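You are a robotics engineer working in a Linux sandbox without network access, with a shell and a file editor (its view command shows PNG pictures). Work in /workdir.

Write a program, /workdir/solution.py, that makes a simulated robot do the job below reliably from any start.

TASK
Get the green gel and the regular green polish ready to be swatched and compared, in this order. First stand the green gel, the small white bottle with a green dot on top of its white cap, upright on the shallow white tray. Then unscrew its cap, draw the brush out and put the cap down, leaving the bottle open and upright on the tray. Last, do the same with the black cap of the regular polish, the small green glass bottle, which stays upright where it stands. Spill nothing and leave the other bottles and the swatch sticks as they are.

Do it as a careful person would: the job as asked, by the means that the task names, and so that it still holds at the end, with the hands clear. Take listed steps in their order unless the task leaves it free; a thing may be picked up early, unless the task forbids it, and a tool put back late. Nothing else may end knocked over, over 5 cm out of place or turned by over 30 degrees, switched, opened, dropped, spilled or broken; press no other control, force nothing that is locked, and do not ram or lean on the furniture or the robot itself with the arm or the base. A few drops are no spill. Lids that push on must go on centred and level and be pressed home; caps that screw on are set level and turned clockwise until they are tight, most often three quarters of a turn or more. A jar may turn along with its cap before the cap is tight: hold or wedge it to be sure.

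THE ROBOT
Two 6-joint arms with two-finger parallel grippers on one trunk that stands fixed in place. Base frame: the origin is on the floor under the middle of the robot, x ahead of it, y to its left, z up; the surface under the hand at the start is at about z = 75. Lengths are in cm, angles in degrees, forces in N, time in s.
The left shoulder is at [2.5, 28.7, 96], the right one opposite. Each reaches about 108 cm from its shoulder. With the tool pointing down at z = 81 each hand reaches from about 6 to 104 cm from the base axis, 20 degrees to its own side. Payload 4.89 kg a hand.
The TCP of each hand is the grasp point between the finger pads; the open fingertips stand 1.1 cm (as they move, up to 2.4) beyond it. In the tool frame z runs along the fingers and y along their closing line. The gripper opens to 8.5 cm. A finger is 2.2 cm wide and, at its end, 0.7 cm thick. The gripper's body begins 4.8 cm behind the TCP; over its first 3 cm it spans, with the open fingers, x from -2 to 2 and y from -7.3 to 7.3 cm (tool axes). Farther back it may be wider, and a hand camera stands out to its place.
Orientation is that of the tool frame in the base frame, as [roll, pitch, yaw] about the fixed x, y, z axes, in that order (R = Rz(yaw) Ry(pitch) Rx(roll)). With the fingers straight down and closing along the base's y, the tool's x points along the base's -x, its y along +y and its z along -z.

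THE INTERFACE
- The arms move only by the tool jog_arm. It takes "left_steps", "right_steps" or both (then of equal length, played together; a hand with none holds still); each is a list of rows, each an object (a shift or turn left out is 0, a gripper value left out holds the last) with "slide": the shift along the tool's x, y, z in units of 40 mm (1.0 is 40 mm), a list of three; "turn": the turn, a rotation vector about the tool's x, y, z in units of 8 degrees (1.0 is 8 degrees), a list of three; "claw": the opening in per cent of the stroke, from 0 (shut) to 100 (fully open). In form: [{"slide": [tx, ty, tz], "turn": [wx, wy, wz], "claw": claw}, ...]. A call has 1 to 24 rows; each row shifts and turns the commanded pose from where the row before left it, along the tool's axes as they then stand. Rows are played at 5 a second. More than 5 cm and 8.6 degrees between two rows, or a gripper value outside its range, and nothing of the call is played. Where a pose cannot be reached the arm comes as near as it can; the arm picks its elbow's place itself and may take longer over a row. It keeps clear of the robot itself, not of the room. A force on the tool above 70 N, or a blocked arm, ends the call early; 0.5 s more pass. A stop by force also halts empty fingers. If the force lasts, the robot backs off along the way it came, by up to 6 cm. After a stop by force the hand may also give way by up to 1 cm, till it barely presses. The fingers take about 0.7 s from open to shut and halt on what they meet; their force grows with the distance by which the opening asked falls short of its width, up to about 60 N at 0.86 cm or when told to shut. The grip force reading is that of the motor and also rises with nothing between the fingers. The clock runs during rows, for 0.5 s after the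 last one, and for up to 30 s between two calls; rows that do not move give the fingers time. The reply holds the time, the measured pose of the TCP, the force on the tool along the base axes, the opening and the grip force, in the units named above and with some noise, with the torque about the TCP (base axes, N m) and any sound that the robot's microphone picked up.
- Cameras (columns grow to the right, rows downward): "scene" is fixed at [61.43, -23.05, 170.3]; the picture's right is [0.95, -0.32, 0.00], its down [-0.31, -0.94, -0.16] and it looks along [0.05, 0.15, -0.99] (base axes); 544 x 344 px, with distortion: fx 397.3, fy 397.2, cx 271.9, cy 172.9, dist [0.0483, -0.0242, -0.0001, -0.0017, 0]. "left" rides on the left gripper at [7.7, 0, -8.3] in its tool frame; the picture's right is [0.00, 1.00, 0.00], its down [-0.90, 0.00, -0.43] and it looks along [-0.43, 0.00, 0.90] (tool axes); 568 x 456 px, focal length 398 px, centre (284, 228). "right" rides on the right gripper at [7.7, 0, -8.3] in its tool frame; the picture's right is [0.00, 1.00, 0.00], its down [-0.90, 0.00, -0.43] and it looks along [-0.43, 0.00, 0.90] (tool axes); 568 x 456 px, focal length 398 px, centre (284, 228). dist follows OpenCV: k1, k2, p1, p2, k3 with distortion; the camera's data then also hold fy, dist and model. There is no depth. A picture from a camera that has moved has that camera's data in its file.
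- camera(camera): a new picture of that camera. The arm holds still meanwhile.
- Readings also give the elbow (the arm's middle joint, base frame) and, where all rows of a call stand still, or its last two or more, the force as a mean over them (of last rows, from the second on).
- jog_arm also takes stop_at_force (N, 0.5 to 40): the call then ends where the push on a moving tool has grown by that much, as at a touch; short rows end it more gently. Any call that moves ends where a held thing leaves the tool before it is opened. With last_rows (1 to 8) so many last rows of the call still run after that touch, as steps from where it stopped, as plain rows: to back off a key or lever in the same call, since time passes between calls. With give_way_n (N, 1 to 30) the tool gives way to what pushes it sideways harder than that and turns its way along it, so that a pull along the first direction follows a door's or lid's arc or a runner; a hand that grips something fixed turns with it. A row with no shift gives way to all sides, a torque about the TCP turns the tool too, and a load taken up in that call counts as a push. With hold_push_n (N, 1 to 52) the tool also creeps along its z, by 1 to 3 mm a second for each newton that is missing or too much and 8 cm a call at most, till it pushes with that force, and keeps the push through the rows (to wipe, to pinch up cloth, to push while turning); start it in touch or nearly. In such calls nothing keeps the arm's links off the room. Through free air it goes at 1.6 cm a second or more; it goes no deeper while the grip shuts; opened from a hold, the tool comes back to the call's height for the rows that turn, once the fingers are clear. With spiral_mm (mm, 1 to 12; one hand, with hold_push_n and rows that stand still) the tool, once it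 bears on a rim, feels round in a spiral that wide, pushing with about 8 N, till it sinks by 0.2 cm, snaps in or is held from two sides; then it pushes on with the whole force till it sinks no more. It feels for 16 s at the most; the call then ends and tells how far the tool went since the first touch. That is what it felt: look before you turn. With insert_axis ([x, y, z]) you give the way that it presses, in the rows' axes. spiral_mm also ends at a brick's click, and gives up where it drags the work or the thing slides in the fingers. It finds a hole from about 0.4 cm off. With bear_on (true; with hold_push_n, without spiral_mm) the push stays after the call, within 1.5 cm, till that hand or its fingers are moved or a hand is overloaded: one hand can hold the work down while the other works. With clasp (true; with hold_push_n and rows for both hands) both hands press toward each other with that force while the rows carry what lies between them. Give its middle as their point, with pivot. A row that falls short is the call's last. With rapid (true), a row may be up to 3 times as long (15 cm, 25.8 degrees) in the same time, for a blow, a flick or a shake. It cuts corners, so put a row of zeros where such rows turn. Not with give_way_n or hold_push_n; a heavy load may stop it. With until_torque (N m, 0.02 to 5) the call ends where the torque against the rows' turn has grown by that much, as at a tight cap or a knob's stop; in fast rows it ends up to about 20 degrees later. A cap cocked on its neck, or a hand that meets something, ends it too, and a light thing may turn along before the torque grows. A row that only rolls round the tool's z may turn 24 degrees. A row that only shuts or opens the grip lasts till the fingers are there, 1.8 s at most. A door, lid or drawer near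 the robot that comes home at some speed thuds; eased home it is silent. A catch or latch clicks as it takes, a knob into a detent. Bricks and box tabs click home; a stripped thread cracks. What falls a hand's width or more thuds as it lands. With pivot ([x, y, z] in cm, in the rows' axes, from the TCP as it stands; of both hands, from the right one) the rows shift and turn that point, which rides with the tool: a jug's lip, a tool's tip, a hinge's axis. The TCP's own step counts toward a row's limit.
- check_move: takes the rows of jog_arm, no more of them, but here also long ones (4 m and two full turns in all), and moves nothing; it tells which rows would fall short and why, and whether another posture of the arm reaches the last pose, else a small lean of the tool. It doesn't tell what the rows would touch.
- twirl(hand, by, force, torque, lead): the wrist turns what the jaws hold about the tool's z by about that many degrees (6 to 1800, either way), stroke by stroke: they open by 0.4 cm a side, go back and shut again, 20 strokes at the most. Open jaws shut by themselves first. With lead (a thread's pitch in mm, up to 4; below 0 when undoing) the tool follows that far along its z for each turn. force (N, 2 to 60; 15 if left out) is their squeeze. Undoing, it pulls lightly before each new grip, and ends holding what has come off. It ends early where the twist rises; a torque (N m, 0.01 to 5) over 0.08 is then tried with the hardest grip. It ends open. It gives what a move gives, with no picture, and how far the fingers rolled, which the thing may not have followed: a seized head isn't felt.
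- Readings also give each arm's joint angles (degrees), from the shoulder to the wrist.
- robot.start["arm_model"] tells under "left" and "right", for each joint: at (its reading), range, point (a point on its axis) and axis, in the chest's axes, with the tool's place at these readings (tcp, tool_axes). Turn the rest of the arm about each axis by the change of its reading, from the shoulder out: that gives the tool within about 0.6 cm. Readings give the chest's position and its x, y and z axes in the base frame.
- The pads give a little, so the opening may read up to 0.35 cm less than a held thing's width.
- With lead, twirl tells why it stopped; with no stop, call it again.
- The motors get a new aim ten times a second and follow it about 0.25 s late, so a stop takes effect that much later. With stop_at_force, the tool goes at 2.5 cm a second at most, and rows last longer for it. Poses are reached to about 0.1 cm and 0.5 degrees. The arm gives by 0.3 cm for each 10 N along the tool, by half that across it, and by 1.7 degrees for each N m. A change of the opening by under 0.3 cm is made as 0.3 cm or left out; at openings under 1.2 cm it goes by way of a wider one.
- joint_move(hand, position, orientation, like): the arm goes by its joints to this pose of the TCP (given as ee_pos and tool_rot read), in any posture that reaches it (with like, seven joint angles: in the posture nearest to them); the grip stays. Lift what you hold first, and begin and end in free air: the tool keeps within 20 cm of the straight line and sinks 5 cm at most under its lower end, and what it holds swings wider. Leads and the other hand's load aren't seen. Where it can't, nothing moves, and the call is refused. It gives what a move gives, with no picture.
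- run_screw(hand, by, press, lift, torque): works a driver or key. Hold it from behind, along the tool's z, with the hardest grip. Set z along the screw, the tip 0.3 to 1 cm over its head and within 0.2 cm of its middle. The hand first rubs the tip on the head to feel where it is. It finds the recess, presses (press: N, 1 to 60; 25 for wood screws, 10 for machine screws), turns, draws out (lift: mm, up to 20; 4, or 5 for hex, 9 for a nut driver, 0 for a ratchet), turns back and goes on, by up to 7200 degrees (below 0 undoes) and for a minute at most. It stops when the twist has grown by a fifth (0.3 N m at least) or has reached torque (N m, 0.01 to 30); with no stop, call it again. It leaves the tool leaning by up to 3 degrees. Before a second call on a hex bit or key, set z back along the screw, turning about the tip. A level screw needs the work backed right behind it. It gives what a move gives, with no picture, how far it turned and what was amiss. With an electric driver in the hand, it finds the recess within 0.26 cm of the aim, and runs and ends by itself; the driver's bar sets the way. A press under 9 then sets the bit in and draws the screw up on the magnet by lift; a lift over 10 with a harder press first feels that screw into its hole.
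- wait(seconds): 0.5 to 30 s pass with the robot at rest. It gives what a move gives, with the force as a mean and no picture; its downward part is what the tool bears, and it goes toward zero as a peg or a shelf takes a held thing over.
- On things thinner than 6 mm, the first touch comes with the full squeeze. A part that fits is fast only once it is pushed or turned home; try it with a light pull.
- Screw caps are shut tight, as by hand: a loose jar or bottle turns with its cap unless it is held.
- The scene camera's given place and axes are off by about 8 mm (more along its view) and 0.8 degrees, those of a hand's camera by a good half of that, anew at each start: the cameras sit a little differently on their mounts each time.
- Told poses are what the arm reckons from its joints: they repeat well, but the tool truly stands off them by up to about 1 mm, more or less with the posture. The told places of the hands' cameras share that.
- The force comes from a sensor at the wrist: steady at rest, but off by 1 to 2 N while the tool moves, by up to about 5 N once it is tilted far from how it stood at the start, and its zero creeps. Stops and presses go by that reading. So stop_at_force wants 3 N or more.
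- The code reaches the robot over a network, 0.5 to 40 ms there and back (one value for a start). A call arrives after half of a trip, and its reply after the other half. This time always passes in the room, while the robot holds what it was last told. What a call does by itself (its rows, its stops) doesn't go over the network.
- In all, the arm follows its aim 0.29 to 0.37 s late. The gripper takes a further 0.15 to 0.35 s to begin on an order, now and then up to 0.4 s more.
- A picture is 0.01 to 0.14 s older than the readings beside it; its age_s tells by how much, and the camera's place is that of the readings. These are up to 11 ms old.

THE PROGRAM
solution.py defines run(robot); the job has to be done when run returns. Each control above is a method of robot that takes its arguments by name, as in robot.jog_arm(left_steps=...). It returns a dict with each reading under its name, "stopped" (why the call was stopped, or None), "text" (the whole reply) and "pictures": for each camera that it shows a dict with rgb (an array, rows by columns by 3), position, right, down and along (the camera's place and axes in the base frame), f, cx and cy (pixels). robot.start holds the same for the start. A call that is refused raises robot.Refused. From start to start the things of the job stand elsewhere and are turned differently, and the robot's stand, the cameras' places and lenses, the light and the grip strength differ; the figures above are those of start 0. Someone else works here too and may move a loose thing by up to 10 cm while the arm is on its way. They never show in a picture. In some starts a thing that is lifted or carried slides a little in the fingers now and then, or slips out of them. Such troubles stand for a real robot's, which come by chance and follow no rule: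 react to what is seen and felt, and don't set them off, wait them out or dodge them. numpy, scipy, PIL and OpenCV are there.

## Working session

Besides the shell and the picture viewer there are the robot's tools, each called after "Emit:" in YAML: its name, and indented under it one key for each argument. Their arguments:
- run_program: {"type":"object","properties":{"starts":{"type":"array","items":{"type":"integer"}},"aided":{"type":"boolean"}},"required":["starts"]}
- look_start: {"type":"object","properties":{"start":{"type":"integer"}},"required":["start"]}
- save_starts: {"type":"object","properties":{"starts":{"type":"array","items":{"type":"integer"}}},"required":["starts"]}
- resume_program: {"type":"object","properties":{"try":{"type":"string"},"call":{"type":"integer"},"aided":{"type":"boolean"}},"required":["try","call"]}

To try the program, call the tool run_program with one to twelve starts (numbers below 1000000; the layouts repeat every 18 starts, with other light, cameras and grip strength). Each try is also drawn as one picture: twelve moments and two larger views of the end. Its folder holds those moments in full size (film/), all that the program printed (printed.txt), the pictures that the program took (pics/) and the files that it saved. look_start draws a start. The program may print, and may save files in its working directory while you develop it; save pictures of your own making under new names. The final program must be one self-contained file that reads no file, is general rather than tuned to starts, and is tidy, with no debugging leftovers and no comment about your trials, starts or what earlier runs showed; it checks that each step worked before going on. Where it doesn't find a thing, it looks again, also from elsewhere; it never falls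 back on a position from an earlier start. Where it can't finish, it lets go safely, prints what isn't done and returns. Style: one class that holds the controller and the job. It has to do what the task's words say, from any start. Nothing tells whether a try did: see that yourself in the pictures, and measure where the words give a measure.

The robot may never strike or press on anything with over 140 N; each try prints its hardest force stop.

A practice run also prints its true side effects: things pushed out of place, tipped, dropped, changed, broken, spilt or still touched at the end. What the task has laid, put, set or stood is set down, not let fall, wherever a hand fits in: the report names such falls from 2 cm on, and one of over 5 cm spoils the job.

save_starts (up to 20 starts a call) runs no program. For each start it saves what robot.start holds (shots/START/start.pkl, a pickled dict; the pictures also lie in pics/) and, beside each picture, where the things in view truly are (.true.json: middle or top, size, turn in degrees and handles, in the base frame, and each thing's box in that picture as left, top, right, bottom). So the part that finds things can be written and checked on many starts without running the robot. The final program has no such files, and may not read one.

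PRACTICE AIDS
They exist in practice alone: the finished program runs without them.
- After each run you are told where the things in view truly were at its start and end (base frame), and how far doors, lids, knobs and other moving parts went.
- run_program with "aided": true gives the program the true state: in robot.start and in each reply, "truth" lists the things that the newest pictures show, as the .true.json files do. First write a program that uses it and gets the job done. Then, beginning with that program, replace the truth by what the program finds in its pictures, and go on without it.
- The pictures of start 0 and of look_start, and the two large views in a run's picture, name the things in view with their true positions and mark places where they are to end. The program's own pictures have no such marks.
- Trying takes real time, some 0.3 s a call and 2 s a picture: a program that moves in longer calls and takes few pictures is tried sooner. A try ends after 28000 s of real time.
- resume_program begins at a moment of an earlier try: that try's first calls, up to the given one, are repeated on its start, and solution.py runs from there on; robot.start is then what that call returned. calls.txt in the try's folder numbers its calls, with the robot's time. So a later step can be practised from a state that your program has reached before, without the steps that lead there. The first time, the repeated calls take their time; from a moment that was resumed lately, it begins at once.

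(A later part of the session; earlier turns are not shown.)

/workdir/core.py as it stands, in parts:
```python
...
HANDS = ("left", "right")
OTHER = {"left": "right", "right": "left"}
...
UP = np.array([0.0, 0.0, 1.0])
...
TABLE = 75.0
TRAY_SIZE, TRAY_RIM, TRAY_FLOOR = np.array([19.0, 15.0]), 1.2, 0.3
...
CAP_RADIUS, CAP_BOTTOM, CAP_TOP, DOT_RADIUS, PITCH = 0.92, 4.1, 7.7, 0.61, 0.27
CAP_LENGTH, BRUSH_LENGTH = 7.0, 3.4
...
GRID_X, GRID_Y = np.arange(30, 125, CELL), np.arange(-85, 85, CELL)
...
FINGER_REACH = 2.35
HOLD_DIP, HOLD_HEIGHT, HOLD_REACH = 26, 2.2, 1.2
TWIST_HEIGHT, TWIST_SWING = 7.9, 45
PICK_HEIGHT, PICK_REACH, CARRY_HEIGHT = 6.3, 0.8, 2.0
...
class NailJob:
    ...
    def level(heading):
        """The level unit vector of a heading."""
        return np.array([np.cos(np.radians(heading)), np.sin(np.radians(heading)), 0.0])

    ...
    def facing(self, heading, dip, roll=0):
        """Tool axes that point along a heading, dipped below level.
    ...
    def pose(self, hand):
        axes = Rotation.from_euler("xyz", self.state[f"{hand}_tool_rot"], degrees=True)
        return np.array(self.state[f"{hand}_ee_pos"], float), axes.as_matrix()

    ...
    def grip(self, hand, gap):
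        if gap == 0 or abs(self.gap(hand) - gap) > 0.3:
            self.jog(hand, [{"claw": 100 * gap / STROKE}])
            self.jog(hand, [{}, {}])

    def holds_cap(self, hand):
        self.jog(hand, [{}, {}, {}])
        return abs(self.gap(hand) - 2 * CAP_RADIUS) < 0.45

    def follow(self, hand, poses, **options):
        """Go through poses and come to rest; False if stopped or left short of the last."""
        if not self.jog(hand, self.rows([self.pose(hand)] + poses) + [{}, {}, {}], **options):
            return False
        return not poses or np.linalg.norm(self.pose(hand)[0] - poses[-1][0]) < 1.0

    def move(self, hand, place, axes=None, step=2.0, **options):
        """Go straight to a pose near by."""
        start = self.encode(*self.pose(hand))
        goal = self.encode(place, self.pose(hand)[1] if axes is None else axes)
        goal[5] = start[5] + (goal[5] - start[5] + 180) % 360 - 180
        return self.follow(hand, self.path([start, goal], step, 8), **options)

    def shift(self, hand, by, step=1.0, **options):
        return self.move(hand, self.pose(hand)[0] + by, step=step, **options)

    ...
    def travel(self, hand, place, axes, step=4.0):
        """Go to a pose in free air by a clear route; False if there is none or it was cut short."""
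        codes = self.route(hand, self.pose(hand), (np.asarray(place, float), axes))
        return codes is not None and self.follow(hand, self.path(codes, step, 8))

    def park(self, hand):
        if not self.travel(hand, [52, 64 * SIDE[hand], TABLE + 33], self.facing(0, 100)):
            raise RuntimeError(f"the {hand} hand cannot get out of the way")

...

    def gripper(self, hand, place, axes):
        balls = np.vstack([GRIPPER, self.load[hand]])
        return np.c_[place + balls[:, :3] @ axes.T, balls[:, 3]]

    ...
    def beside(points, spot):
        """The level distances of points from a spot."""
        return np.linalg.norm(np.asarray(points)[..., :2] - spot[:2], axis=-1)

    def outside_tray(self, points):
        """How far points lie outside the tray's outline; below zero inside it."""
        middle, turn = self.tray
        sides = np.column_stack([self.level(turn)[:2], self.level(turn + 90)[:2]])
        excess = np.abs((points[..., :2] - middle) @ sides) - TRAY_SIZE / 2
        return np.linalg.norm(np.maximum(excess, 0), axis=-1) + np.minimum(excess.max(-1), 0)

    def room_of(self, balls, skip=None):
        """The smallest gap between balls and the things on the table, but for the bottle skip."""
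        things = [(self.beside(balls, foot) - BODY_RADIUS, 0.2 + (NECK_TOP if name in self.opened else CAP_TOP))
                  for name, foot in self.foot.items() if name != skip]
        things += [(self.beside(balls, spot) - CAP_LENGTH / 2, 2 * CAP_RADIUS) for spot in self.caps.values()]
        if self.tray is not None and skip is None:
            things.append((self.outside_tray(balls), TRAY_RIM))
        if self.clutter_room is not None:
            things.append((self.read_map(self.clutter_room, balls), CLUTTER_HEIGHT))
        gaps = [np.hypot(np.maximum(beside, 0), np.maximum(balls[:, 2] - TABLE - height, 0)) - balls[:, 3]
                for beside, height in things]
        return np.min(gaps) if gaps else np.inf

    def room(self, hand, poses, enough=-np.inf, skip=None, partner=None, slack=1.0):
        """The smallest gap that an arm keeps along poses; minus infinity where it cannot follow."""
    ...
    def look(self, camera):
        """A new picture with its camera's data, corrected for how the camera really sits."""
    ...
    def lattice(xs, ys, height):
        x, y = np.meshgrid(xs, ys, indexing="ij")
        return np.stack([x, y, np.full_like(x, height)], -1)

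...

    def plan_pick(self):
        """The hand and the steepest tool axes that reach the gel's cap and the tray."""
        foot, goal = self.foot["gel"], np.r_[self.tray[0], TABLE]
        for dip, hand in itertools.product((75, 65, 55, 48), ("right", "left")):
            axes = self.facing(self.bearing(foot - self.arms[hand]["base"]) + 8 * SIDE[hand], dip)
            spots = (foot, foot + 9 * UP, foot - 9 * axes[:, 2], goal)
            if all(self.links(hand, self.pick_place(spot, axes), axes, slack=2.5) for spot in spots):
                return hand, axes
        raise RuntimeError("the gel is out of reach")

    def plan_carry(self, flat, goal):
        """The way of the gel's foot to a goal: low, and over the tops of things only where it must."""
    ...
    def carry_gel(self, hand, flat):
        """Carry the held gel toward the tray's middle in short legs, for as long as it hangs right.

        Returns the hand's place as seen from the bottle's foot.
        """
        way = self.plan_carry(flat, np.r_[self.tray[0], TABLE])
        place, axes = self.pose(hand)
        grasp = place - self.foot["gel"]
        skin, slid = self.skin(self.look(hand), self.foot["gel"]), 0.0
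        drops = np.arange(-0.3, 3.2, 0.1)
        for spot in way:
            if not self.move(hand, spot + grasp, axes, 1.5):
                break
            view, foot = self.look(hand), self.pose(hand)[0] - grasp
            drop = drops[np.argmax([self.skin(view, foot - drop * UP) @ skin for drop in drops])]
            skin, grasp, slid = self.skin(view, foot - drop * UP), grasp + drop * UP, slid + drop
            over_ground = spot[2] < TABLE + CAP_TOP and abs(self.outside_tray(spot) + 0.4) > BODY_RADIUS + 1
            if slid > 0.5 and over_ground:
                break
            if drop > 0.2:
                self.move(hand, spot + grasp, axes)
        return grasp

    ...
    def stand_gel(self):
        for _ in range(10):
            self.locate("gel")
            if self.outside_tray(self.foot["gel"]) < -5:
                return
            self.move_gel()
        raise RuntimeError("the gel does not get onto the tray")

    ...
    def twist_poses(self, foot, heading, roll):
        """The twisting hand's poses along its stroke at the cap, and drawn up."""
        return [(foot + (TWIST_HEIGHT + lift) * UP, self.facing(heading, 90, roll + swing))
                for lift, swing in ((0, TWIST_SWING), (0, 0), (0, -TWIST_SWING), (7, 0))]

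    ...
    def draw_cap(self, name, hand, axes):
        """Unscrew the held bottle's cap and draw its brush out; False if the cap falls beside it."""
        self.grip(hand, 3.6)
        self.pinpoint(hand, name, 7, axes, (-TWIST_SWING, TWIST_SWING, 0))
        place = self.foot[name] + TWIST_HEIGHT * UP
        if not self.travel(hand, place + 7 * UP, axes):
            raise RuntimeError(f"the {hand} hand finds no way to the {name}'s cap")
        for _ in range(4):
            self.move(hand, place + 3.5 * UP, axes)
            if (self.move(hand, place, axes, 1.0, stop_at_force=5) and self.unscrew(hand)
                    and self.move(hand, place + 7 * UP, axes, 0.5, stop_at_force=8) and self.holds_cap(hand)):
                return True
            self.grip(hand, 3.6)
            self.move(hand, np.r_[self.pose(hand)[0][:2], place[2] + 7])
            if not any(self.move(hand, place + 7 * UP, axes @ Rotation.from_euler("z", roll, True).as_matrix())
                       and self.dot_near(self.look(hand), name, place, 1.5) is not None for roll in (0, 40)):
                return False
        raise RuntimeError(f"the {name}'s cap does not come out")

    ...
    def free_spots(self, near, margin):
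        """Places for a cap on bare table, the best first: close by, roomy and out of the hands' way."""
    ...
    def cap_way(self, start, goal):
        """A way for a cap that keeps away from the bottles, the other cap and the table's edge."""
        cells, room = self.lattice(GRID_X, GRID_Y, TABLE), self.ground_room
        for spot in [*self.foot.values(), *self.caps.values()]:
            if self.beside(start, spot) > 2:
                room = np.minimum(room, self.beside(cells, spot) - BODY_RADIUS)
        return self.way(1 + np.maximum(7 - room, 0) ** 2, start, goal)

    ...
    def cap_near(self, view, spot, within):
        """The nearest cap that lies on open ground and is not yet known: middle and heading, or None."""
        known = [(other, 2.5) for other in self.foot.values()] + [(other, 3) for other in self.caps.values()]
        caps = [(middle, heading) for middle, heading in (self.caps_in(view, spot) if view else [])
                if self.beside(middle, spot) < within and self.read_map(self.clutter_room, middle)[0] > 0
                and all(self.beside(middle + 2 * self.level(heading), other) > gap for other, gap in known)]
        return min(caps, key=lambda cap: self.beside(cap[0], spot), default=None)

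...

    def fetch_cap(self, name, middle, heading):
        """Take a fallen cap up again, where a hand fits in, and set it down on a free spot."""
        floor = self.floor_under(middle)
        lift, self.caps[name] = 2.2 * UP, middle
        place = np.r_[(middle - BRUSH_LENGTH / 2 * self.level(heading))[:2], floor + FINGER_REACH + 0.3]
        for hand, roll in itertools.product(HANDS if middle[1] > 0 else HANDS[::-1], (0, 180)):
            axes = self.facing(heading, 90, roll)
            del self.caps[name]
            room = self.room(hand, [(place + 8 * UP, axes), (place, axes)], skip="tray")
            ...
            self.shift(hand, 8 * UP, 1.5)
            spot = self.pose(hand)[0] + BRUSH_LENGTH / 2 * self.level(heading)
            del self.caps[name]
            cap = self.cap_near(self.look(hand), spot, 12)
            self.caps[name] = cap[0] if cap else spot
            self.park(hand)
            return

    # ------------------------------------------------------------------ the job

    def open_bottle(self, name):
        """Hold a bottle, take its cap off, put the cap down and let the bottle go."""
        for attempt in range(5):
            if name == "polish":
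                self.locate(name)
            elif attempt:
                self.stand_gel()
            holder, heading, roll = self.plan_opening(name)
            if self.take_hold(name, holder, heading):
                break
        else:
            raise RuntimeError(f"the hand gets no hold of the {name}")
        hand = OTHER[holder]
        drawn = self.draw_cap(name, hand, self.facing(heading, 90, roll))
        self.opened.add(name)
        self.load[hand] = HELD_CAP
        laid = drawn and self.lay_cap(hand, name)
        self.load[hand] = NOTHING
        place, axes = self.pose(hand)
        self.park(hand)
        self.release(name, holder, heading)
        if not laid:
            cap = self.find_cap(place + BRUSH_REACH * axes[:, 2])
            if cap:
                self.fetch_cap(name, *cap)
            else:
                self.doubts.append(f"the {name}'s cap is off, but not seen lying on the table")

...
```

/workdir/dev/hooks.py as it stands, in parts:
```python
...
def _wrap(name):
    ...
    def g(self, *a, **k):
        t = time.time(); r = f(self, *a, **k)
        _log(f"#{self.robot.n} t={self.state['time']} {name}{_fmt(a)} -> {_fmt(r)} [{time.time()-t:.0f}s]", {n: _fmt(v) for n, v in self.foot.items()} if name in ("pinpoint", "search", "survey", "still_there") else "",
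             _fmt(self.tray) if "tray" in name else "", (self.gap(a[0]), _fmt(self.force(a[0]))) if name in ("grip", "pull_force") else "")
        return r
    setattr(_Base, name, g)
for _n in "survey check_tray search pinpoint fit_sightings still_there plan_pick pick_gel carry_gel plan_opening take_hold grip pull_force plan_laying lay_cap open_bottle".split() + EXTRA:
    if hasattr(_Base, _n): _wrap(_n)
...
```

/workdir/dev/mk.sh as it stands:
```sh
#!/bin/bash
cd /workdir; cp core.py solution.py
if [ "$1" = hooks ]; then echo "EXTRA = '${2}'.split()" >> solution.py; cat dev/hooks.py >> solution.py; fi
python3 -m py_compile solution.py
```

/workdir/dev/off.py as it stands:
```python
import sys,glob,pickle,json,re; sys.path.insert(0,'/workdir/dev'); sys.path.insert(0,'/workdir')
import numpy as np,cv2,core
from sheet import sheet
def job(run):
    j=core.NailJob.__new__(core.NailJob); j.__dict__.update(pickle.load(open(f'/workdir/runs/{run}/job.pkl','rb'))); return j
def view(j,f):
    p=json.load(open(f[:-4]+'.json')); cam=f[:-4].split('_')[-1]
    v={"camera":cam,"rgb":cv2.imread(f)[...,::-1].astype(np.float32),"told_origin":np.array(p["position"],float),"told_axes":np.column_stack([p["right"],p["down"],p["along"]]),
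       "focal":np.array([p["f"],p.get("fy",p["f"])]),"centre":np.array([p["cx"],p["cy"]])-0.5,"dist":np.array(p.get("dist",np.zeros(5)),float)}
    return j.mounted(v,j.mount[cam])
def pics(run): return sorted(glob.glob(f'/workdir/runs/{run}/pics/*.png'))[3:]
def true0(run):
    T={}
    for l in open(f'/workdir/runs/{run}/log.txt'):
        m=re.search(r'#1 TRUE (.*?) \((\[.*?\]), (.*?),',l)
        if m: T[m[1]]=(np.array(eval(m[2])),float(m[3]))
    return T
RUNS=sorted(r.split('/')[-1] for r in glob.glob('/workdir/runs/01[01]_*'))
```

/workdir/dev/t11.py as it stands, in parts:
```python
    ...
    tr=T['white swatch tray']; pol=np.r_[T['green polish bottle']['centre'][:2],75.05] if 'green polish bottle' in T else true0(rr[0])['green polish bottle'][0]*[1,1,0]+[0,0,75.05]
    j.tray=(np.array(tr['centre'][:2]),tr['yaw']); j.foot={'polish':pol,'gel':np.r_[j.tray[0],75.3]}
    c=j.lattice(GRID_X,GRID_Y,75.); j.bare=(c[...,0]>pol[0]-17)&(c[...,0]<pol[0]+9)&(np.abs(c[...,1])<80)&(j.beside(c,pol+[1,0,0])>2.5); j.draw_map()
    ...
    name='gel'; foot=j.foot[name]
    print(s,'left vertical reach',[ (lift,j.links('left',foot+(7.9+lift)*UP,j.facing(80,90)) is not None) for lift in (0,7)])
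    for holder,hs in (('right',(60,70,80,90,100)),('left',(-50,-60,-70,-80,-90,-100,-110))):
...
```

```bash
cd /workdir && python3 - <<'E'
import re
s=open('core.py').read()
def rep(a,b,n=1):
    global s
    assert s.count(a)==n,(a,s.count(a))
    s=s.replace(a,b)
rep('HOLD_DIP, HOLD_HEIGHT, HOLD_REACH = 26, 2.2, 1.2\nTWIST_HEIGHT, TWIST_SWING = 7.9, 45','HOLD_DIP, HOLD_HEIGHT, HOLD_REACH = 26, 2.4, 1.2\nTWIST_HEIGHT, TWIST_SWING, DRAW = 7.9, 45, 6.5')
rep('''    def gripper(self, hand, place, axes):
''','''    def spare_reach(self, feet):
        """How much farther both arms could stretch when drawing the cap of a bottle at each place."""
        spare = []
        for arm in self.arms.values():
            ahead = np.sqrt(self.beside(feet, arm["base"]) ** 2 - arm["side"] ** 2) - arm["link"]
            rise = TABLE + TRAY_FLOOR + TWIST_HEIGHT + DRAW + arm["hand"] - arm["base"][2]
            spare.append(arm["upper"] + arm["fore"] - np.hypot(ahead, rise))
        return np.min(spare, axis=0)

    def gripper(self, hand, place, axes):
''')
rep('''        """The smallest gap between balls and the things on the table, but for the bottle skip."""''',
    '''        """The smallest gap between balls and the things on the table.

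        For a hand at work on the thing named skip, that thing and the low tray do not count.
        """''')
rep('''    def plan_pick(self):
        """The hand and the steepest tool axes that reach the gel's cap and the tray."""
        foot, goal = self.foot["gel"], np.r_[self.tray[0], TABLE]
''','''    def tray_spot(self):
        """The gel's place on the tray: in the middle, or as far aside as both arms need to reach it."""
        cells = self.lattice(GRID_X, GRID_Y, TABLE)
        spots = cells[self.outside_tray(cells) < -3.5]
        short = np.maximum(2.5 - self.spare_reach(spots), 0)
        return spots[np.argmin(self.beside(spots, self.tray[0]) + 6 * short)]

    def gel_in_place(self):
        foot = self.foot["gel"]
        return (self.outside_tray(foot) < -2.8
                and self.spare_reach(foot) > min(1.5, self.spare_reach(self.tray_spot()) - 0.7))

    def plan_pick(self):
        """The hand and the steepest tool axes that reach the gel's cap and the tray."""
        foot, goal = self.foot["gel"], self.tray_spot()
''')
rep('''        """Carry the held gel toward the tray's middle in short legs''','''        """Carry the held gel toward its place on the tray in short legs''')
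rep('way = self.plan_carry(flat, np.r_[self.tray[0], TABLE])','way = self.plan_carry(flat, self.tray_spot())')
rep('if self.outside_tray(self.foot["gel"]) < -5:','if self.gel_in_place():')
rep('(0, -TWIST_SWING), (7, 0))]','(0, -TWIST_SWING), (DRAW, 0))]')
rep('place + 7 * UP','place + DRAW * UP',3)
rep('place[2] + 7]','place[2] + DRAW]')
a=s.index('    def fetch_cap('); b=s.index('    # ------------------------------------------------------------------ the job')
s=s[:a]+'''    def reach_cap(self, place, heading):
        """Bring a hand that fits in over a lying cap; that hand and its axes, or None."""
        for hand, roll in itertools.product(HANDS if place[1] > 0 else HANDS[::-1], (0, 180)):
            axes = self.facing(heading, 90, roll)
            if self.room(hand, [(place + 8 * UP, axes), (place, axes)], skip="cap") > 1:
                self.park(OTHER[hand])
                if self.travel(hand, place + 8 * UP, axes):
                    return hand, axes
        return None

    def fetch_cap(self, middle, heading):
        """Take a fallen cap up again, where a hand fits in, and set it on a free spot; where it lies."""
        to_grasp = -BRUSH_LENGTH / 2 * self.level(heading) + (FINGER_REACH + 0.3 - CAP_RADIUS) * UP
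        spots = self.free_spots(middle, 4)
        reached = spots and self.reach_cap(middle + to_grasp, heading)
        if not reached:
            return middle
        hand, axes = reached
        middle, _ = self.cap_near(self.look(hand), middle, 2) or (middle, heading)
        place, lift = middle + to_grasp, 2.2 * UP
        self.grip(hand, 3.6)
        if self.move(hand, place + 4 * UP, axes) and self.move(hand, place, axes, 0.5, stop_at_force=4):
            self.grip(hand, 0)
            if self.holds_cap(hand):
                way = self.cap_way(middle, spots[0]) + middle[2] * UP + to_grasp + lift
                self.shift(hand, lift)
                self.follow(hand, [(point, axes) for point in way])
            if self.holds_cap(hand):
                self.shift(hand, -lift - 0.5 * UP, 0.2, stop_at_force=3)
            self.grip(hand, 3.6)
        spot = self.pose(hand)[0] - to_grasp
        self.shift(hand, 8 * UP, 1.5)
        cap = self.cap_near(self.look(hand), spot, 12)
        self.park(hand)
        return cap[0] if cap else spot

'''+s[b:]
rep('                self.fetch_cap(name, *cap)','                self.caps[name] = self.fetch_cap(*cap)')
open('core.py','w').write(s)
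h=open('dev/hooks.py').read()
h=h.replace('"survey check_tray search pinpoint fit_sightings still_there plan_pick pick_gel carry_gel plan_opening take_hold grip pull_force plan_laying lay_cap open_bottle"','"survey locate follow_tray pinpoint fit_sightings still_there plan_pick pick_gel plan_carry carry_gel set_down gel_in_place plan_opening take_hold grip pull_force draw_cap plan_laying lay_cap cap_near find_cap fetch_cap reach_cap stands_open open_bottle"').replace('("pinpoint", "search", "survey", "still_there")','("pinpoint", "locate", "still_there")').replace('if "tray" in name else','if name == "follow_tray" else')
open('dev/hooks.py','w').write(h)
E
cd dev && sed -i "s/j.foot={'polish':pol,'gel':np.r_\[j.tray\[0\],75.3\]}/j.foot={'polish':pol,'gel':j.tray_spot()+[0,0,.3]}; print(s,'spot',j.tray_spot()[:2]-j.tray[0],j.outside_tray(j.tray_spot()),j.spare_reach(j.tray_spot()))/; s/for lift in (0,7)/for lift in (0,6.5)/" t11.py && python3 t11.py | grep -v '   left \['
```

```text
0 spot [-0.1  0.1] -7.401760471128088 3.5789981059126887
0 left vertical reach [(0, True), (6.5, True)]
   right [(60, (2.9), (4.3), (6.0)), (70, (2.9), (4.3), (6.0)), (80, (2.9), (4.3), (6.0)), (90, (2.9), -inf, (6.0)), (100, (2.9), -inf, (6.0))]
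   right 80 dip 90 [True, True, True] True back True
5 spot [-2.5  3.1] -3.6696071330742495 2.472931009141817
5 left vertical reach [(0, True), (6.5, True)]
   right [(60, (2.9), (4.3), (6.0)), (70, (2.9), (4.3), (6.0)), (80, (2.9), -inf, (6.0)), (90, (2.9), -inf, (6.0)), (100, (2.9), -inf, (6.0))]
   right 70 dip 90 [True, True, True] True back True
12 spot [0.6 7. ] -3.6145278395575504 1.2740725385535683
12 left vertical reach [(0, True), (6.5, True)]
   right [(60, (2.9), (4.3), (6.0)), (70, (2.9), (4.3), (6.0)), (80, (2.9), (4.3), (6.0)), (90, (2.9), -inf, (6.0)), (100, (2.9), -inf, (6.0))]
   right 80 dip 90 [True, True, True] True back True
15 spot [-0.5  1.2] -6.857483712093162 2.472931009141817
15 left vertical reach [(0, True), (6.5, True)]
   right [(60, (2.9), (4.3), (6.0)), (70, (2.9), (4.3), (6.0)), (80, (2.9), (4.3), (6.0)), (90, (2.9), -inf, (6.0)), (100, (2.9), -inf, (6.0))]
   right 80 dip 90 [True, True, True] True back True
17 spot [-4.4  5. ] -3.752304503104881 2.5176396411414714
17 left vertical reach [(0, True), (6.5, True)]
   right [(60, (2.9), (4.3), (6.0)), (70, (2.9), (4.3), (6.0)), (80, (2.9), (4.3), (6.0)), (90, (2.9), -inf, (6.0)), (100, (2.9), -inf, (6.0))]
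   right 80 dip 90 [True, True, True] True back True
```

```bash
cd /workdir && dev/mk.sh hooks
```

```text
(no output)
```

Emit:
run_program:
  starts: [2,5,10,11,12,17,19,20]
  aided: true

```text
start 2: the program ran to its end; ended at 487 s after 294 calls; force stops 0; side effects: none; picture: runs/012_start2/film.png
truly, at the start (base frame, cm): green gel bottle middle [88.1, -14.6, 77.7], turned -117.0 degrees; white swatch tray middle [54.0, -27.2, 75.6], turned -55.0 degrees; green polish bottle middle [61.0, 5.0, 77.6], turned -90.0 degrees; brush cap middle [61.0, 5.0, 79.2], turned -90.0 degrees; ninety-nine second button middle [87.5, 25.9, 84.3], slid to -0.0 (shut 0.0, open 0.2); sixty second button middle [87.5, 29.5, 84.3], slid to -0.0 (shut 0.0, open 0.2); thirty second button middle [87.5, 33.1, 84.3], slid to -0.0 (shut 0.0, open 0.2); yellow swatch stick middle [79.5, 12.6, 75.3], turned 179.0 degrees; cleanser dispenser lid middle [88.2, -37.5, 85.0], turned to 0.0 degrees (shut 0.0, open 125.0); lint-free wipe middle [75.6, -36.6, 75.0], its own corners [[72.2, -33.7, 75.0], [72.8, -39.9, 75.0], [79.0, -39.5, 75.0], [78.4, -33.3, 75.0]], 100% lying open; lint-free wipe middle [73.9, -44.1, 75.0], its own corners [[71.1, -40.6, 75.0], [70.5, -46.8, 75.1], [76.7, -47.6, 75.0], [77.3, -41.4, 75.1]], 100% lying open; gel curing lamp middle [93.0, 29.5, 79.6], turned -90.0 degrees; remover dispenser lid middle [89.2, -47.5, 85.0], turned to 0.0 degrees (shut 0.0, open 125.0); purple swatch stick middle [77.6, -28.5, 75.3], turned -178.0 degrees; curing lamp tray middle [90.7, 29.5, 76.2], slid to 0.0 (shut 0.0, open 12.5); orange swatch stick middle [78.2, -25.3, 75.3], turned 178.0 degrees
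truly, at the end (base frame, cm): green gel bottle middle [54.0, -26.5, 78.0], turned -115.0 degrees; white swatch tray middle [54.0, -27.2, 75.6], turned -55.0 degrees; green polish bottle middle [61.1, 4.9, 77.6], turned -89.0 degrees; brush cap middle [60.0, -49.0, 75.9], turned -35.0 degrees; drill switch middle [73.5, -55.9, 77.3], slid to 0.0 (shut 0.0, open 0.7); drill bit middle [73.5, -65.5, 76.0], turned to -0.0 degrees (shut 0.0, open 360.0); practice tip stick middle [71.3, 55.3, 75.2], turned -90.0 degrees; nail drill middle [73.5, -57.0, 76.0], turned -90.0 degrees; emery board middle [71.5, -75.5, 75.2], turned -89.0 degrees; dusting brush middle [78.0, -75.0, 78.7], turned -90.0 degrees; practice tip stick middle [74.4, 55.2, 75.2], turned -92.0 degrees; buffing block middle [79.5, -61.0, 76.2], turned -86.0 degrees; lid middle [86.0, -81.2, 89.3], turned -105.0 degrees; practice tip stick middle [77.5, 54.0, 75.2], turned -89.0 degrees; lint-free wipe middle [73.9, -44.1, 75.0], its own corners [[71.1, -40.6, 75.0], [70.5, -46.8, 75.1], [76.7, -47.6, 75.0], [77.3, -41.4, 75.1]], 100% lying open; glass brush dish middle [80.5, -51.5, 76.8], turned -90.0 degrees
truly, parts that move: ninety-nine second button slides from 0 (shut) to 2 (open) mm: -0 at the start, -0 to -0 on the way, -0 at the end; sixty second button slides from 0 (shut) to 2 (open) mm: -0 at the start, -0 to -0 on the way, -0 at the end; thirty second button slides from 0 (shut) to 2 (open) mm: -0 at the start, -0 to -0 on the way, -0 at the end; cleanser dispenser lid turns from 0 (shut) to 125 (open) degrees: 0 at the start, 0 to 0 on the way, 0 at the end; remover dispenser lid turns from 0 (shut) to 125 (open) degrees: 0 at the start, 0 to 0 on the way, 0 at the end; curing lamp tray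 slides from 0 (shut) to 125 (open) mm: 0 at the start, 0 to 0 on the way, 0 at the end; drill switch slides from 0 (shut) to 7 (open) mm: 0 at the start, 0 to 0 on the way, 0 at the end; drill bit turns from 0 (shut) to 360 (open) degrees: -0 at the start, -0 to -0 on the way, -0 at the end
Both bottles stand open, the gel on the tray.

start 5: the program ran to its end; ended at 467 s after 286 calls; force stops 0; side effects: none; picture: runs/012_start5/film.png
truly, at the start (base frame, cm): green gel bottle middle [88.1, -9.6, 77.7], turned -117.0 degrees; white swatch tray middle [58.0, -34.1, 75.6], turned 23.0 degrees; green polish bottle middle [61.0, 10.0, 77.6], turned -90.0 degrees; brush cap middle [61.0, 10.0, 79.2], turned -90.0 degrees; cleanser dispenser lid middle [88.2, -32.5, 85.0], turned to 0.0 degrees (shut 0.0, open 125.0); remover dispenser lid middle [89.2, -42.5, 85.0], turned to 0.0 degrees (shut 0.0, open 125.0); lint-free wipe middle [73.9, -39.1, 75.0], its own corners [[71.1, -35.6, 75.0], [70.5, -41.8, 75.1], [76.7, -42.6, 75.0], [77.3, -36.4, 75.1]], 100% lying open; lint-free wipe middle [75.6, -31.6, 75.0], its own corners [[72.2, -28.7, 75.0], [72.8, -34.8, 75.0], [79.0, -34.5, 75.0], [78.4, -28.3, 75.0]], 100% lying open; drill switch middle [73.5, -50.9, 77.3], slid to 0.0 (shut 0.0, open 0.7); nail drill middle [73.5, -52.0, 76.0], turned -90.0 degrees; purple swatch stick middle [77.6, -23.5, 75.3], turned -178.0 degrees; glass brush dish middle [80.5, -46.5, 76.8], turned -90.0 degrees; cleanser dispenser middle [88.6, -32.5, 80.0], turned -90.0 degrees; orange swatch stick middle [78.2, -20.3, 75.3], turned 178.0 degrees; remover dispenser middle [89.6, -42.5, 80.0], turned -90.0 degrees; yellow swatch stick middle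 [79.5, 17.6, 75.3], turned 179.0 degrees
truly, at the end (base frame, cm): green gel bottle middle [55.8, -30.6, 78.0], turned -111.0 degrees; white swatch tray middle [58.0, -34.1, 75.6], turned 23.0 degrees; green polish bottle middle [61.0, 10.0, 77.6], turned -89.0 degrees; drill bit middle [73.5, -60.5, 76.0], turned to -0.0 degrees (shut 0.0, open 360.0); emery board middle [71.5, -70.5, 75.2], turned -89.0 degrees; dusting brush middle [78.0, -70.0, 78.7], turned -90.0 degrees; nail drill middle [73.5, -52.0, 76.0], turned -90.0 degrees; buffing block middle [79.5, -56.0, 76.2], turned -86.0 degrees
truly, parts that move: cleanser dispenser lid turns from 0 (shut) to 125 (open) degrees: 0 at the start, 0 to 0 on the way, 0 at the end; remover dispenser lid turns from 0 (shut) to 125 (open) degrees: 0 at the start, 0 to 0 on the way, 0 at the end; drill switch slides from 0 (shut) to 7 (open) mm: 0 at the start, 0 to 0 on the way, 0 at the end; drill bit turns from 0 (shut) to 360 (open) degrees: -0 at the start, -0 to -0 on the way, -0 at the end; ninety-nine second button slides from 0 (shut) to 2 (open) mm: -0 at the start, -0 to -0 on the way, -0 at the end; sixty second button slides from 0 (shut) to 2 (open) mm: -0 at the start, -0 to -0 on the way, -0 at the end; thirty second button slides from 0 (shut) to 2 (open) mm: -0 at the start, -0 to -0 on the way, -0 at the end; dryer fan turns from 0 (shut) to 360 (open) degrees: -0 at the start, -0 to -0 on the way, -0 at the end
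Both bottles stand open, the gel on the tray.

start 10: the program ran to its end; ended at 285 s after 160 calls; force stops 0; side effects: none; picture: runs/012_start10/film.png
truly, at the start (base frame, cm): green gel bottle middle [88.1, -4.6, 77.7], turned -117.0 degrees; white swatch tray middle [53.6, 0.9, 75.6], turned -10.0 degrees; green polish bottle middle [61.0, 15.0, 77.6], turned -90.0 degrees; brush cap middle [61.0, 15.0, 79.2], turned -90.0 degrees; yellow swatch stick middle [79.5, 22.6, 75.3], turned 179.0 degrees; ninety-nine second button middle [87.5, 35.9, 84.3], slid to -0.0 (shut 0.0, open 0.2); lint-free wipe middle [75.6, -26.6, 75.0], its own corners [[72.2, -23.7, 75.0], [72.8, -29.9, 75.0], [79.0, -29.5, 75.0], [78.4, -23.3, 75.0]], 100% lying open; sixty second button middle [87.5, 39.5, 84.3], slid to -0.0 (shut 0.0, open 0.2); purple swatch stick middle [77.6, -18.5, 75.3], turned -178.0 degrees; lint-free wipe middle [73.9, -34.1, 75.0], its own corners [[71.1, -30.6, 75.0], [70.5, -36.8, 75.1], [76.7, -37.6, 75.0], [77.3, -31.4, 75.1]], 100% lying open; orange swatch stick middle [78.2, -15.3, 75.3], turned 178.0 degrees; thirty second button middle [87.5, 43.1, 84.3], slid to -0.0 (shut 0.0, open 0.2); pink swatch stick middle [77.8, -12.2, 75.3], turned -179.0 degrees; cleanser dispenser lid middle [88.2, -27.5, 85.0], turned to 0.0 degrees (shut 0.0, open 125.0); brush cap middle [77.8, 2.6, 76.0], turned -47.0 degrees; drill switch middle [73.5, -45.9, 77.3], slid to 0.0 (shut 0.0, open 0.7)
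truly, at the end (base frame, cm): green gel bottle middle [54.4, 1.0, 78.0], turned -117.0 degrees; white swatch tray middle [53.7, 0.8, 75.6], turned -10.0 degrees; green polish bottle middle [61.0, 15.0, 77.6], turned -90.0 degrees; brush cap middle [54.4, 1.0, 80.0], turned 0.0 degrees; brush cap middle [61.0, 15.0, 79.2], turned -90.0 degrees; brush cap middle [77.8, 2.6, 76.0], turned -47.0 degrees; pink swatch stick middle [77.8, -12.2, 75.3], turned -179.0 degrees; green swatch stick middle [78.1, -1.3, 75.3], turned -177.0 degrees; orange swatch stick middle [78.2, -15.3, 75.3], turned 178.0 degrees; purple swatch stick middle [77.6, -18.5, 75.3], turned -178.0 degrees; lint-free wipe middle [75.6, -26.6, 75.0], its own corners [[72.2, -23.7, 75.0], [72.8, -29.9, 75.0], [79.0, -29.5, 75.0], [78.4, -23.3, 75.0]], 100% lying open; blue gel bottle middle [85.4, 1.1, 77.7], turned -4.0 degrees; brush cap middle [89.3, -9.9, 79.3], turned -50.0 degrees; flowered work mat middle [85.8, 2.0, 75.1], turned -90.0 degrees; blue swatch stick middle [83.6, 9.2, 75.3], turned -119.0 degrees; lint-free wipe middle [73.9, -34.1, 75.0], its own corners [[71.1, -30.6, 75.0], [70.5, -36.8, 75.1], [76.7, -37.6, 75.0], [77.3, -31.4, 75.1]], 100% lying open
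truly, parts that move: ninety-nine second button slides from 0 (shut) to 2 (open) mm: -0 at the start, -0 to -0 on the way, -0 at the end; sixty second button slides from 0 (shut) to 2 (open) mm: -0 at the start, -0 to -0 on the way, -0 at the end; thirty second button slides from 0 (shut) to 2 (open) mm: -0 at the start, -0 to -0 on the way, -0 at the end; cleanser dispenser lid turns from 0 (shut) to 125 (open) degrees: 0 at the start, 0 to 0 on the way, 0 at the end; drill switch slides from 0 (shut) to 7 (open) mm: 0 at the start, 0 to 0 on the way, 0 at the end; dryer fan turns from 0 (shut) to 360 (open) degrees: -0 at the start, -0 to -0 on the way, -0 at the end; remover dispenser lid turns from 0 (shut) to 125 (open) degrees: 0 at the start, 0 to 0 on the way, 0 at the end; drill bit turns from 0 (shut) to 360 (open) degrees: -0 at the start, -0 to -0 on the way, -0 at the end
Stopped, since there is no free place for the gel's cap. Not done: open the green gel; open the green polish.

start 11: the program ran to its end; ended at 506 s after 300 calls; force stops 0; side effects: none; picture: runs/012_start11/film.png
truly, at the start (base frame, cm): green gel bottle middle [88.1, -9.6, 77.7], turned -117.0 degrees; white swatch tray middle [52.5, -5.0, 75.6], turned 25.0 degrees; green polish bottle middle [61.0, 10.0, 77.6], turned -90.0 degrees; brush cap middle [61.0, 10.0, 79.2], turned -90.0 degrees; ninety-nine second button middle [87.5, 30.9, 84.3], slid to -0.0 (shut 0.0, open 0.2); sixty second button middle [87.5, 34.5, 84.3], slid to -0.0 (shut 0.0, open 0.2); thirty second button middle [87.5, 38.1, 84.3], slid to -0.0 (shut 0.0, open 0.2); yellow swatch stick middle [79.5, 17.6, 75.3], turned 179.0 degrees; gel curing lamp middle [93.0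, 34.5, 79.6], turned -90.0 degrees; curing lamp tray middle [90.7, 34.5, 76.2], slid to 0.0 (shut 0.0, open 12.5); brush cap middle [96.5, 15.5, 79.3], turned -102.0 degrees; blue swatch stick middle [83.6, 4.2, 75.3], turned -119.0 degrees; purple swatch stick middle [77.6, -23.5, 75.3], turned -178.0 degrees; lint-free wipe middle [75.6, -31.6, 75.0], its own corners [[72.2, -28.7, 75.0], [72.8, -34.9, 75.0], [79.0, -34.5, 75.0], [78.4, -28.3, 75.0]], 100% lying open; orange swatch stick middle [78.2, -20.3, 75.3], turned 178.0 degrees; pink swatch stick middle [77.8, -17.2, 75.3], turned -179.0 degrees
truly, at the end (base frame, cm): green gel bottle middle [53.0, -4.6, 78.0], turned -118.0 degrees; white swatch tray middle [52.5, -5.0, 75.6], turned 25.0 degrees; green polish bottle middle [61.1, 10.0, 77.6], turned -88.0 degrees; practice tip stick middle [71.3, 60.3, 75.2], turned -90.0 degrees; drill bit middle [73.5, -60.5, 76.0], turned to -0.0 degrees (shut 0.0, open 360.0); emery board middle [71.5, -70.5, 75.2], turned -89.0 degrees; dusting brush middle [78.0, -70.0, 78.7], turned -90.0 degrees; practice tip stick middle [74.4, 60.2, 75.2], turned -92.0 degrees; nail drill middle [73.5, -52.0, 76.0], turned -90.0 degrees; practice tip stick middle [77.5, 59.0, 75.2], turned -89.0 degrees; buffing block middle [79.5, -56.0, 76.2], turned -86.0 degrees; dryer fan middle [87.6, 57.5, 83.2], turned to -0.0 degrees (shut 0.0, open 360.0)
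truly, parts that move: ninety-nine second button slides from 0 (shut) to 2 (open) mm: -0 at the start, -0 to -0 on the way, -0 at the end; sixty second button slides from 0 (shut) to 2 (open) mm: -0 at the start, -0 to -0 on the way, -0 at the end; thirty second button slides from 0 (shut) to 2 (open) mm: -0 at the start, -0 to -0 on the way, -0 at the end; curing lamp tray slides from 0 (shut) to 125 (open) mm: 0 at the start, 0 to 0 on the way, 0 at the end; drill switch slides from 0 (shut) to 7 (open) mm: 0 at the start, 0 to 0 on the way, 0 at the end; dryer fan turns from 0 (shut) to 360 (open) degrees: -0 at the start, -0 to -0 on the way, -0 at the end; cleanser dispenser lid turns from 0 (shut) to 125 (open) degrees: 0 at the start, 0 to 0 on the way, 0 at the end; remover dispenser lid turns from 0 (shut) to 125 (open) degrees: 0 at the start, 0 to 0 on the way, 0 at the end
Both bottles stand open, the gel on the tray.

start 12: the program ran to its end; ended at 492 s after 299 calls; force stops 0; side effects: none; picture: runs/012_start12/film.png
truly, at the start (base frame, cm): green gel bottle middle [93.1, -14.6, 77.7], turned -117.0 degrees; white swatch tray middle [60.4, -35.5, 75.6], turned 52.0 degrees; green polish bottle middle [66.0, 5.0, 77.6], turned -90.0 degrees; brush cap middle [66.0, 5.0, 79.2], turned -90.0 degrees; lint-free wipe middle [80.6, -36.6, 75.0], its own corners [[77.2, -33.7, 75.0], [77.8, -39.9, 75.0], [84.0, -39.5, 75.0], [83.4, -33.3, 75.0]], 100% lying open; purple swatch stick middle [82.6, -28.5, 75.3], turned -178.0 degrees; lint-free wipe middle [78.9, -44.1, 75.0], its own corners [[76.1, -40.6, 75.0], [75.5, -46.8, 75.1], [81.7, -47.6, 75.0], [82.3, -41.4, 75.1]], 100% lying open; orange swatch stick middle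 [83.2, -25.3, 75.3], turned 178.0 degrees; pink swatch stick middle [82.8, -22.2, 75.3], turned -179.0 degrees; cleanser dispenser lid middle [93.2, -37.5, 85.0], turned to 0.0 degrees (shut 0.0, open 125.0); drill switch middle [78.5, -55.9, 77.3], slid to 0.0 (shut 0.0, open 0.7); nail drill middle [78.5, -57.0, 76.0], turned -90.0 degrees; remover dispenser lid middle [94.2, -47.5, 85.0], turned to 0.0 degrees (shut 0.0, open 125.0); cleanser dispenser middle [93.5, -37.5, 80.0], turned -90.0 degrees; green swatch stick middle [83.1, -11.3, 75.3], turned -177.0 degrees; glass brush dish middle [85.5, -51.5, 76.8], turned -90.0 degrees
truly, at the end (base frame, cm): green gel bottle middle [60.4, -28.4, 78.0], turned -117.0 degrees; white swatch tray middle [60.4, -35.5, 75.6], turned 52.0 degrees; green polish bottle middle [66.0, 5.0, 77.6], turned -89.0 degrees; brush cap middle [64.1, -56.8, 75.9], turned 151.0 degrees; drill switch middle [78.5, -55.9, 77.3], slid to 0.0 (shut 0.0, open 0.7); drill bit middle [78.5, -65.5, 76.0], turned to -0.0 degrees (shut 0.0, open 360.0); practice tip stick middle [76.3, 55.3, 75.2], turned -90.0 degrees; nail drill middle [78.5, -57.0, 76.0], turned -90.0 degrees; emery board middle [76.5, -75.5, 75.2], turned -89.0 degrees; dusting brush middle [83.0, -75.0, 78.7], turned -90.0 degrees
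truly, parts that move: cleanser dispenser lid turns from 0 (shut) to 125 (open) degrees: 0 at the start, 0 to 0 on the way, 0 at the end; drill switch slides from 0 (shut) to 7 (open) mm: 0 at the start, 0 to 0 on the way, 0 at the end; remover dispenser lid turns from 0 (shut) to 125 (open) degrees: 0 at the start, 0 to 0 on the way, 0 at the end; drill bit turns from 0 (shut) to 360 (open) degrees: -0 at the start, -0 to -0 on the way, -0 at the end; curing lamp tray slides from 0 (shut) to 125 (open) mm: 0 at the start, 0 to 0 on the way, 0 at the end
Both bottles stand open, the gel on the tray.

start 17: the program ran to its end; ended at 562 s after 330 calls; force stops 0; side effects: none; picture: runs/012_start17/film.png
truly, at the start (base frame, cm): green gel bottle middle [98.1, -9.6, 77.7], turned -117.0 degrees; white swatch tray middle [69.4, -28.5, 75.6], turned -79.0 degrees; green polish bottle middle [71.0, 10.0, 77.6], turned -90.0 degrees; brush cap middle [71.0, 10.0, 79.2], turned -90.0 degrees; lint-free wipe middle [83.9, -39.1, 75.0], its own corners [[81.1, -35.6, 75.0], [80.5, -41.8, 75.1], [86.7, -42.6, 75.0], [87.3, -36.5, 75.1]], 100% lying open; lint-free wipe middle [85.6, -31.6, 75.0], its own corners [[82.2, -28.7, 75.0], [82.8, -34.9, 75.0], [89.0, -34.5, 75.0], [88.4, -28.3, 75.0]], 100% lying open; drill switch middle [83.5, -50.9, 77.3], slid to 0.0 (shut 0.0, open 0.7); purple swatch stick middle [87.6, -23.5, 75.3], turned -178.0 degrees; nail drill middle [83.5, -52.0, 76.0], turned -90.0 degrees; cleanser dispenser lid middle [98.2, -32.5, 85.0], turned to 0.0 degrees (shut 0.0, open 125.0); orange swatch stick middle [88.2, -20.3, 75.3], turned 178.0 degrees; pink swatch stick middle [87.8, -17.2, 75.3], turned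 -179.0 degrees; glass brush dish middle [90.5, -46.5, 76.8], turned -90.0 degrees; remover dispenser lid middle [99.2, -42.5, 85.0], turned to 0.0 degrees (shut 0.0, open 125.0)
truly, at the end (base frame, cm): green gel bottle middle [65.1, -23.6, 78.0], turned -121.0 degrees; white swatch tray middle [69.4, -28.5, 75.6], turned -79.0 degrees; green polish bottle middle [71.0, 10.0, 77.6], turned -90.0 degrees; brush cap middle [67.0, -48.3, 75.9], turned -37.0 degrees; practice tip stick middle [81.3, 60.3, 75.2], turned -90.0 degrees; emery board middle [81.5, -70.5, 75.2], turned -89.0 degrees; drill bit middle [83.5, -60.5, 76.0], turned to -0.0 degrees (shut 0.0, open 360.0)
truly, parts that move: drill switch slides from 0 (shut) to 7 (open) mm: 0 at the start, 0 to 0 on the way, 0 at the end; cleanser dispenser lid turns from 0 (shut) to 125 (open) degrees: 0 at the start, 0 to 0 on the way, 0 at the end; remover dispenser lid turns from 0 (shut) to 125 (open) degrees: 0 at the start, 0 to 0 on the way, 0 at the end; drill bit turns from 0 (shut) to 360 (open) degrees: -0 at the start, -0 to -0 on the way, -0 at the end; ninety-nine second button slides from 0 (shut) to 2 (open) mm: -0 at the start, -0 to -0 on the way, -0 at the end; sixty second button slides from 0 (shut) to 2 (open) mm: -0 at the start, -0 to -0 on the way, -0 at the end; thirty second button slides from 0 (shut) to 2 (open) mm: -0 at the start, -0 to -0 on the way, -0 at the end; curing lamp tray slides from 0 (shut) to 125 (open) mm: 0 at the start, 0 to 0 on the way, 0 at the end
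Both bottles stand open, the gel on the tray.

start 19: the program ran to its end; ended at 500 s after 272 calls; force stops 0; side effects: none; picture: runs/012_start19/film.png
truly, at the start (base frame, cm): green gel bottle middle [98.1, -4.6, 77.7], turned -117.0 degrees; white swatch tray middle [67.5, -1.2, 75.6], turned 46.0 degrees; green polish bottle middle [71.0, 15.0, 77.6], turned -90.0 degrees; brush cap middle [71.0, 15.0, 79.2], turned -90.0 degrees; ninety-nine second button middle [97.5, 35.9, 84.3], slid to -0.0 (shut 0.0, open 0.2); sixty second button middle [97.5, 39.5, 84.3], slid to -0.0 (shut 0.0, open 0.2); thirty second button middle [97.5, 43.1, 84.3], slid to -0.0 (shut 0.0, open 0.2); yellow swatch stick middle [89.5, 22.6, 75.3], turned 179.0 degrees; curing lamp tray middle [100.7, 39.5, 76.2], slid to 0.0 (shut 0.0, open 12.5); practice tip stick middle [81.3, 65.3, 75.2], turned -90.0 degrees; gel curing lamp middle [103.0, 39.5, 79.6], turned -90.0 degrees; practice tip stick middle [84.4, 65.2, 75.2], turned -92.0 degrees; practice tip stick middle [87.5, 64.0, 75.2], turned -89.0 degrees; lint-free wipe middle [85.6, -26.6, 75.0], its own corners [[82.2, -23.7, 75.0], [82.8, -29.9, 75.0], [89.0, -29.5, 75.0], [88.4, -23.3, 75.0]], 100% lying open; purple swatch stick middle [87.6, -18.5, 75.3], turned -178.0 degrees; dryer fan middle [97.6, 62.5, 83.2], turned to -0.0 degrees (shut 0.0, open 360.0)
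truly, at the end (base frame, cm): green gel bottle middle [68.1, -1.0, 78.0], turned -116.0 degrees; white swatch tray middle [67.5, -1.2, 75.6], turned 46.0 degrees; green polish bottle middle [71.0, 15.0, 77.6], turned -90.0 degrees; brush cap middle [71.0, 15.0, 79.6], turned 45.0 degrees; yellow swatch stick middle [89.5, 22.6, 75.3], turned 179.0 degrees; brush cap middle [87.8, 2.6, 76.0], turned -47.0 degrees; ninety-nine second button middle [97.5, 35.9, 84.3], slid to -0.0 (shut 0.0, open 0.2); blue swatch stick middle [93.6, 9.2, 75.3], turned -119.0 degrees; sixty second button middle [97.5, 39.5, 84.3], slid to -0.0 (shut 0.0, open 0.2); green swatch stick middle [88.1, -1.3, 75.3], turned -177.0 degrees; thirty second button middle [97.5, 43.1, 84.3], slid to -0.0 (shut 0.0, open 0.2); blue gel bottle middle [95.4, 1.1, 77.7], turned -4.0 degrees; flowered work mat middle [95.8, 2.0, 75.1], turned -90.0 degrees; brush cap middle [102.5, 7.5, 79.3], turned -102.0 degrees; brush cap middle [106.5, 20.5, 79.3], turned -102.0 degrees; curing lamp tray middle [100.7, 39.5, 76.2], slid to 0.0 (shut 0.0, open 12.5)
truly, parts that move: ninety-nine second button slides from 0 (shut) to 2 (open) mm: -0 at the start, -0 to -0 on the way, -0 at the end; sixty second button slides from 0 (shut) to 2 (open) mm: -0 at the start, -0 to -0 on the way, -0 at the end; thirty second button slides from 0 (shut) to 2 (open) mm: -0 at the start, -0 to -0 on the way, -0 at the end; curing lamp tray slides from 0 (shut) to 125 (open) mm: 0 at the start, 0 to 0 on the way, 0 at the end; dryer fan turns from 0 (shut) to 360 (open) degrees: -0 at the start, -0 to -0 on the way, -0 at the end; drill switch slides from 0 (shut) to 7 (open) mm: 0 at the start, 0 to 0 on the way, 0 at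 the end; drill bit turns from 0 (shut) to 360 (open) degrees: -0 at the start, -0 to -0 on the way, -0 at the end; cleanser dispenser lid turns from 0 (shut) to 125 (open) degrees: 0 at the start, 0 to 0 on the way, 0 at the end
Stopped, since there is no free place for the polish's cap. Not done: open the green polish.

start 20: the program ran to its end; ended at 458 s after 278 calls; force stops 0; side effects: none; picture: runs/012_start20/film.png
truly, at the start (base frame, cm): green gel bottle middle [88.1, -14.6, 77.7], turned -117.0 degrees; white swatch tray middle [54.0, -27.2, 75.6], turned -55.0 degrees; green polish bottle middle [61.0, 5.0, 77.6], turned -90.0 degrees; brush cap middle [61.0, 5.0, 79.2], turned -90.0 degrees; lint-free wipe middle [75.6, -36.6, 75.0], its own corners [[72.2, -33.7, 75.0], [72.8, -39.8, 75.0], [79.0, -39.5, 75.0], [78.4, -33.3, 75.0]], 100% lying open; lint-free wipe middle [73.9, -44.1, 75.0], its own corners [[71.1, -40.6, 75.0], [70.5, -46.8, 75.1], [76.7, -47.6, 75.0], [77.3, -41.4, 75.1]], 100% lying open; purple swatch stick middle [77.6, -28.5, 75.3], turned -178.0 degrees; orange swatch stick middle [78.2, -25.3, 75.3], turned 178.0 degrees; pink swatch stick middle [77.8, -22.2, 75.3], turned -179.0 degrees; drill switch middle [73.5, -55.9, 77.3], slid to 0.0 (shut 0.0, open 0.7); yellow swatch stick middle [79.5, 12.6, 75.3], turned 179.0 degrees; cleanser dispenser lid middle [88.2, -37.5, 85.0], turned to 0.0 degrees (shut 0.0, open 125.0); nail drill middle [73.5, -57.0, 76.0], turned -90.0 degrees; ninety-nine second button middle [87.5, 25.9, 84.3], slid to -0.0 (shut 0.0, open 0.2); sixty second button middle [87.5, 29.5, 84.3], slid to -0.0 (shut 0.0, open 0.2); glass brush dish middle [80.5,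 -51.5, 76.8], turned -90.0 degrees
truly, at the end (base frame, cm): green gel bottle middle [53.9, -28.0, 78.0], turned -116.0 degrees; white swatch tray middle [54.0, -27.2, 75.6], turned -55.0 degrees; green polish bottle middle [60.9, 5.0, 77.6], turned -89.0 degrees; brush cap middle [54.7, -48.5, 75.9], turned -29.0 degrees; drill switch middle [73.5, -55.9, 77.3], slid to 0.0 (shut 0.0, open 0.7); drill bit middle [73.5, -65.5, 76.0], turned to -0.0 degrees (shut 0.0, open 360.0); nail drill middle [73.5, -57.0, 76.0], turned -90.0 degrees; emery board middle [71.5, -75.5, 75.2], turned -89.0 degrees; dusting brush middle [78.0, -75.0, 78.7], turned -90.0 degrees; buffing block middle [79.5, -61.0, 76.2], turned -86.0 degrees; lint-free wipe middle [73.9, -44.1, 75.0], its own corners [[71.1, -40.6, 75.0], [70.5, -46.8, 75.1], [76.7, -47.6, 75.0], [77.3, -41.4, 75.1]], 100% lying open; glass brush dish middle [80.5, -51.5, 76.8], turned -90.0 degrees
truly, parts that move: drill switch slides from 0 (shut) to 7 (open) mm: 0 at the start, 0 to 0 on the way, 0 at the end; cleanser dispenser lid turns from 0 (shut) to 125 (open) degrees: 0 at the start, 0 to 0 on the way, 0 at the end; ninety-nine second button slides from 0 (shut) to 2 (open) mm: -0 at the start, -0 to -0 on the way, -0 at the end; sixty second button slides from 0 (shut) to 2 (open) mm: -0 at the start, -0 to -0 on the way, -0 at the end; drill bit turns from 0 (shut) to 360 (open) degrees: -0 at the start, -0 to -0 on the way, -0 at the end; thirty second button slides from 0 (shut) to 2 (open) mm: -0 at the start, -0 to -0 on the way, -0 at the end; dryer fan turns from 0 (shut) to 360 (open) degrees: -0 at the start, -0 to -0 on the way, -0 at the end; remover dispenser lid turns from 0 (shut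) to 125 (open) degrees: 0 at the start, 0 to 0 on the way, 0 at the end
Both bottles stand open, the gel on the tray.
```

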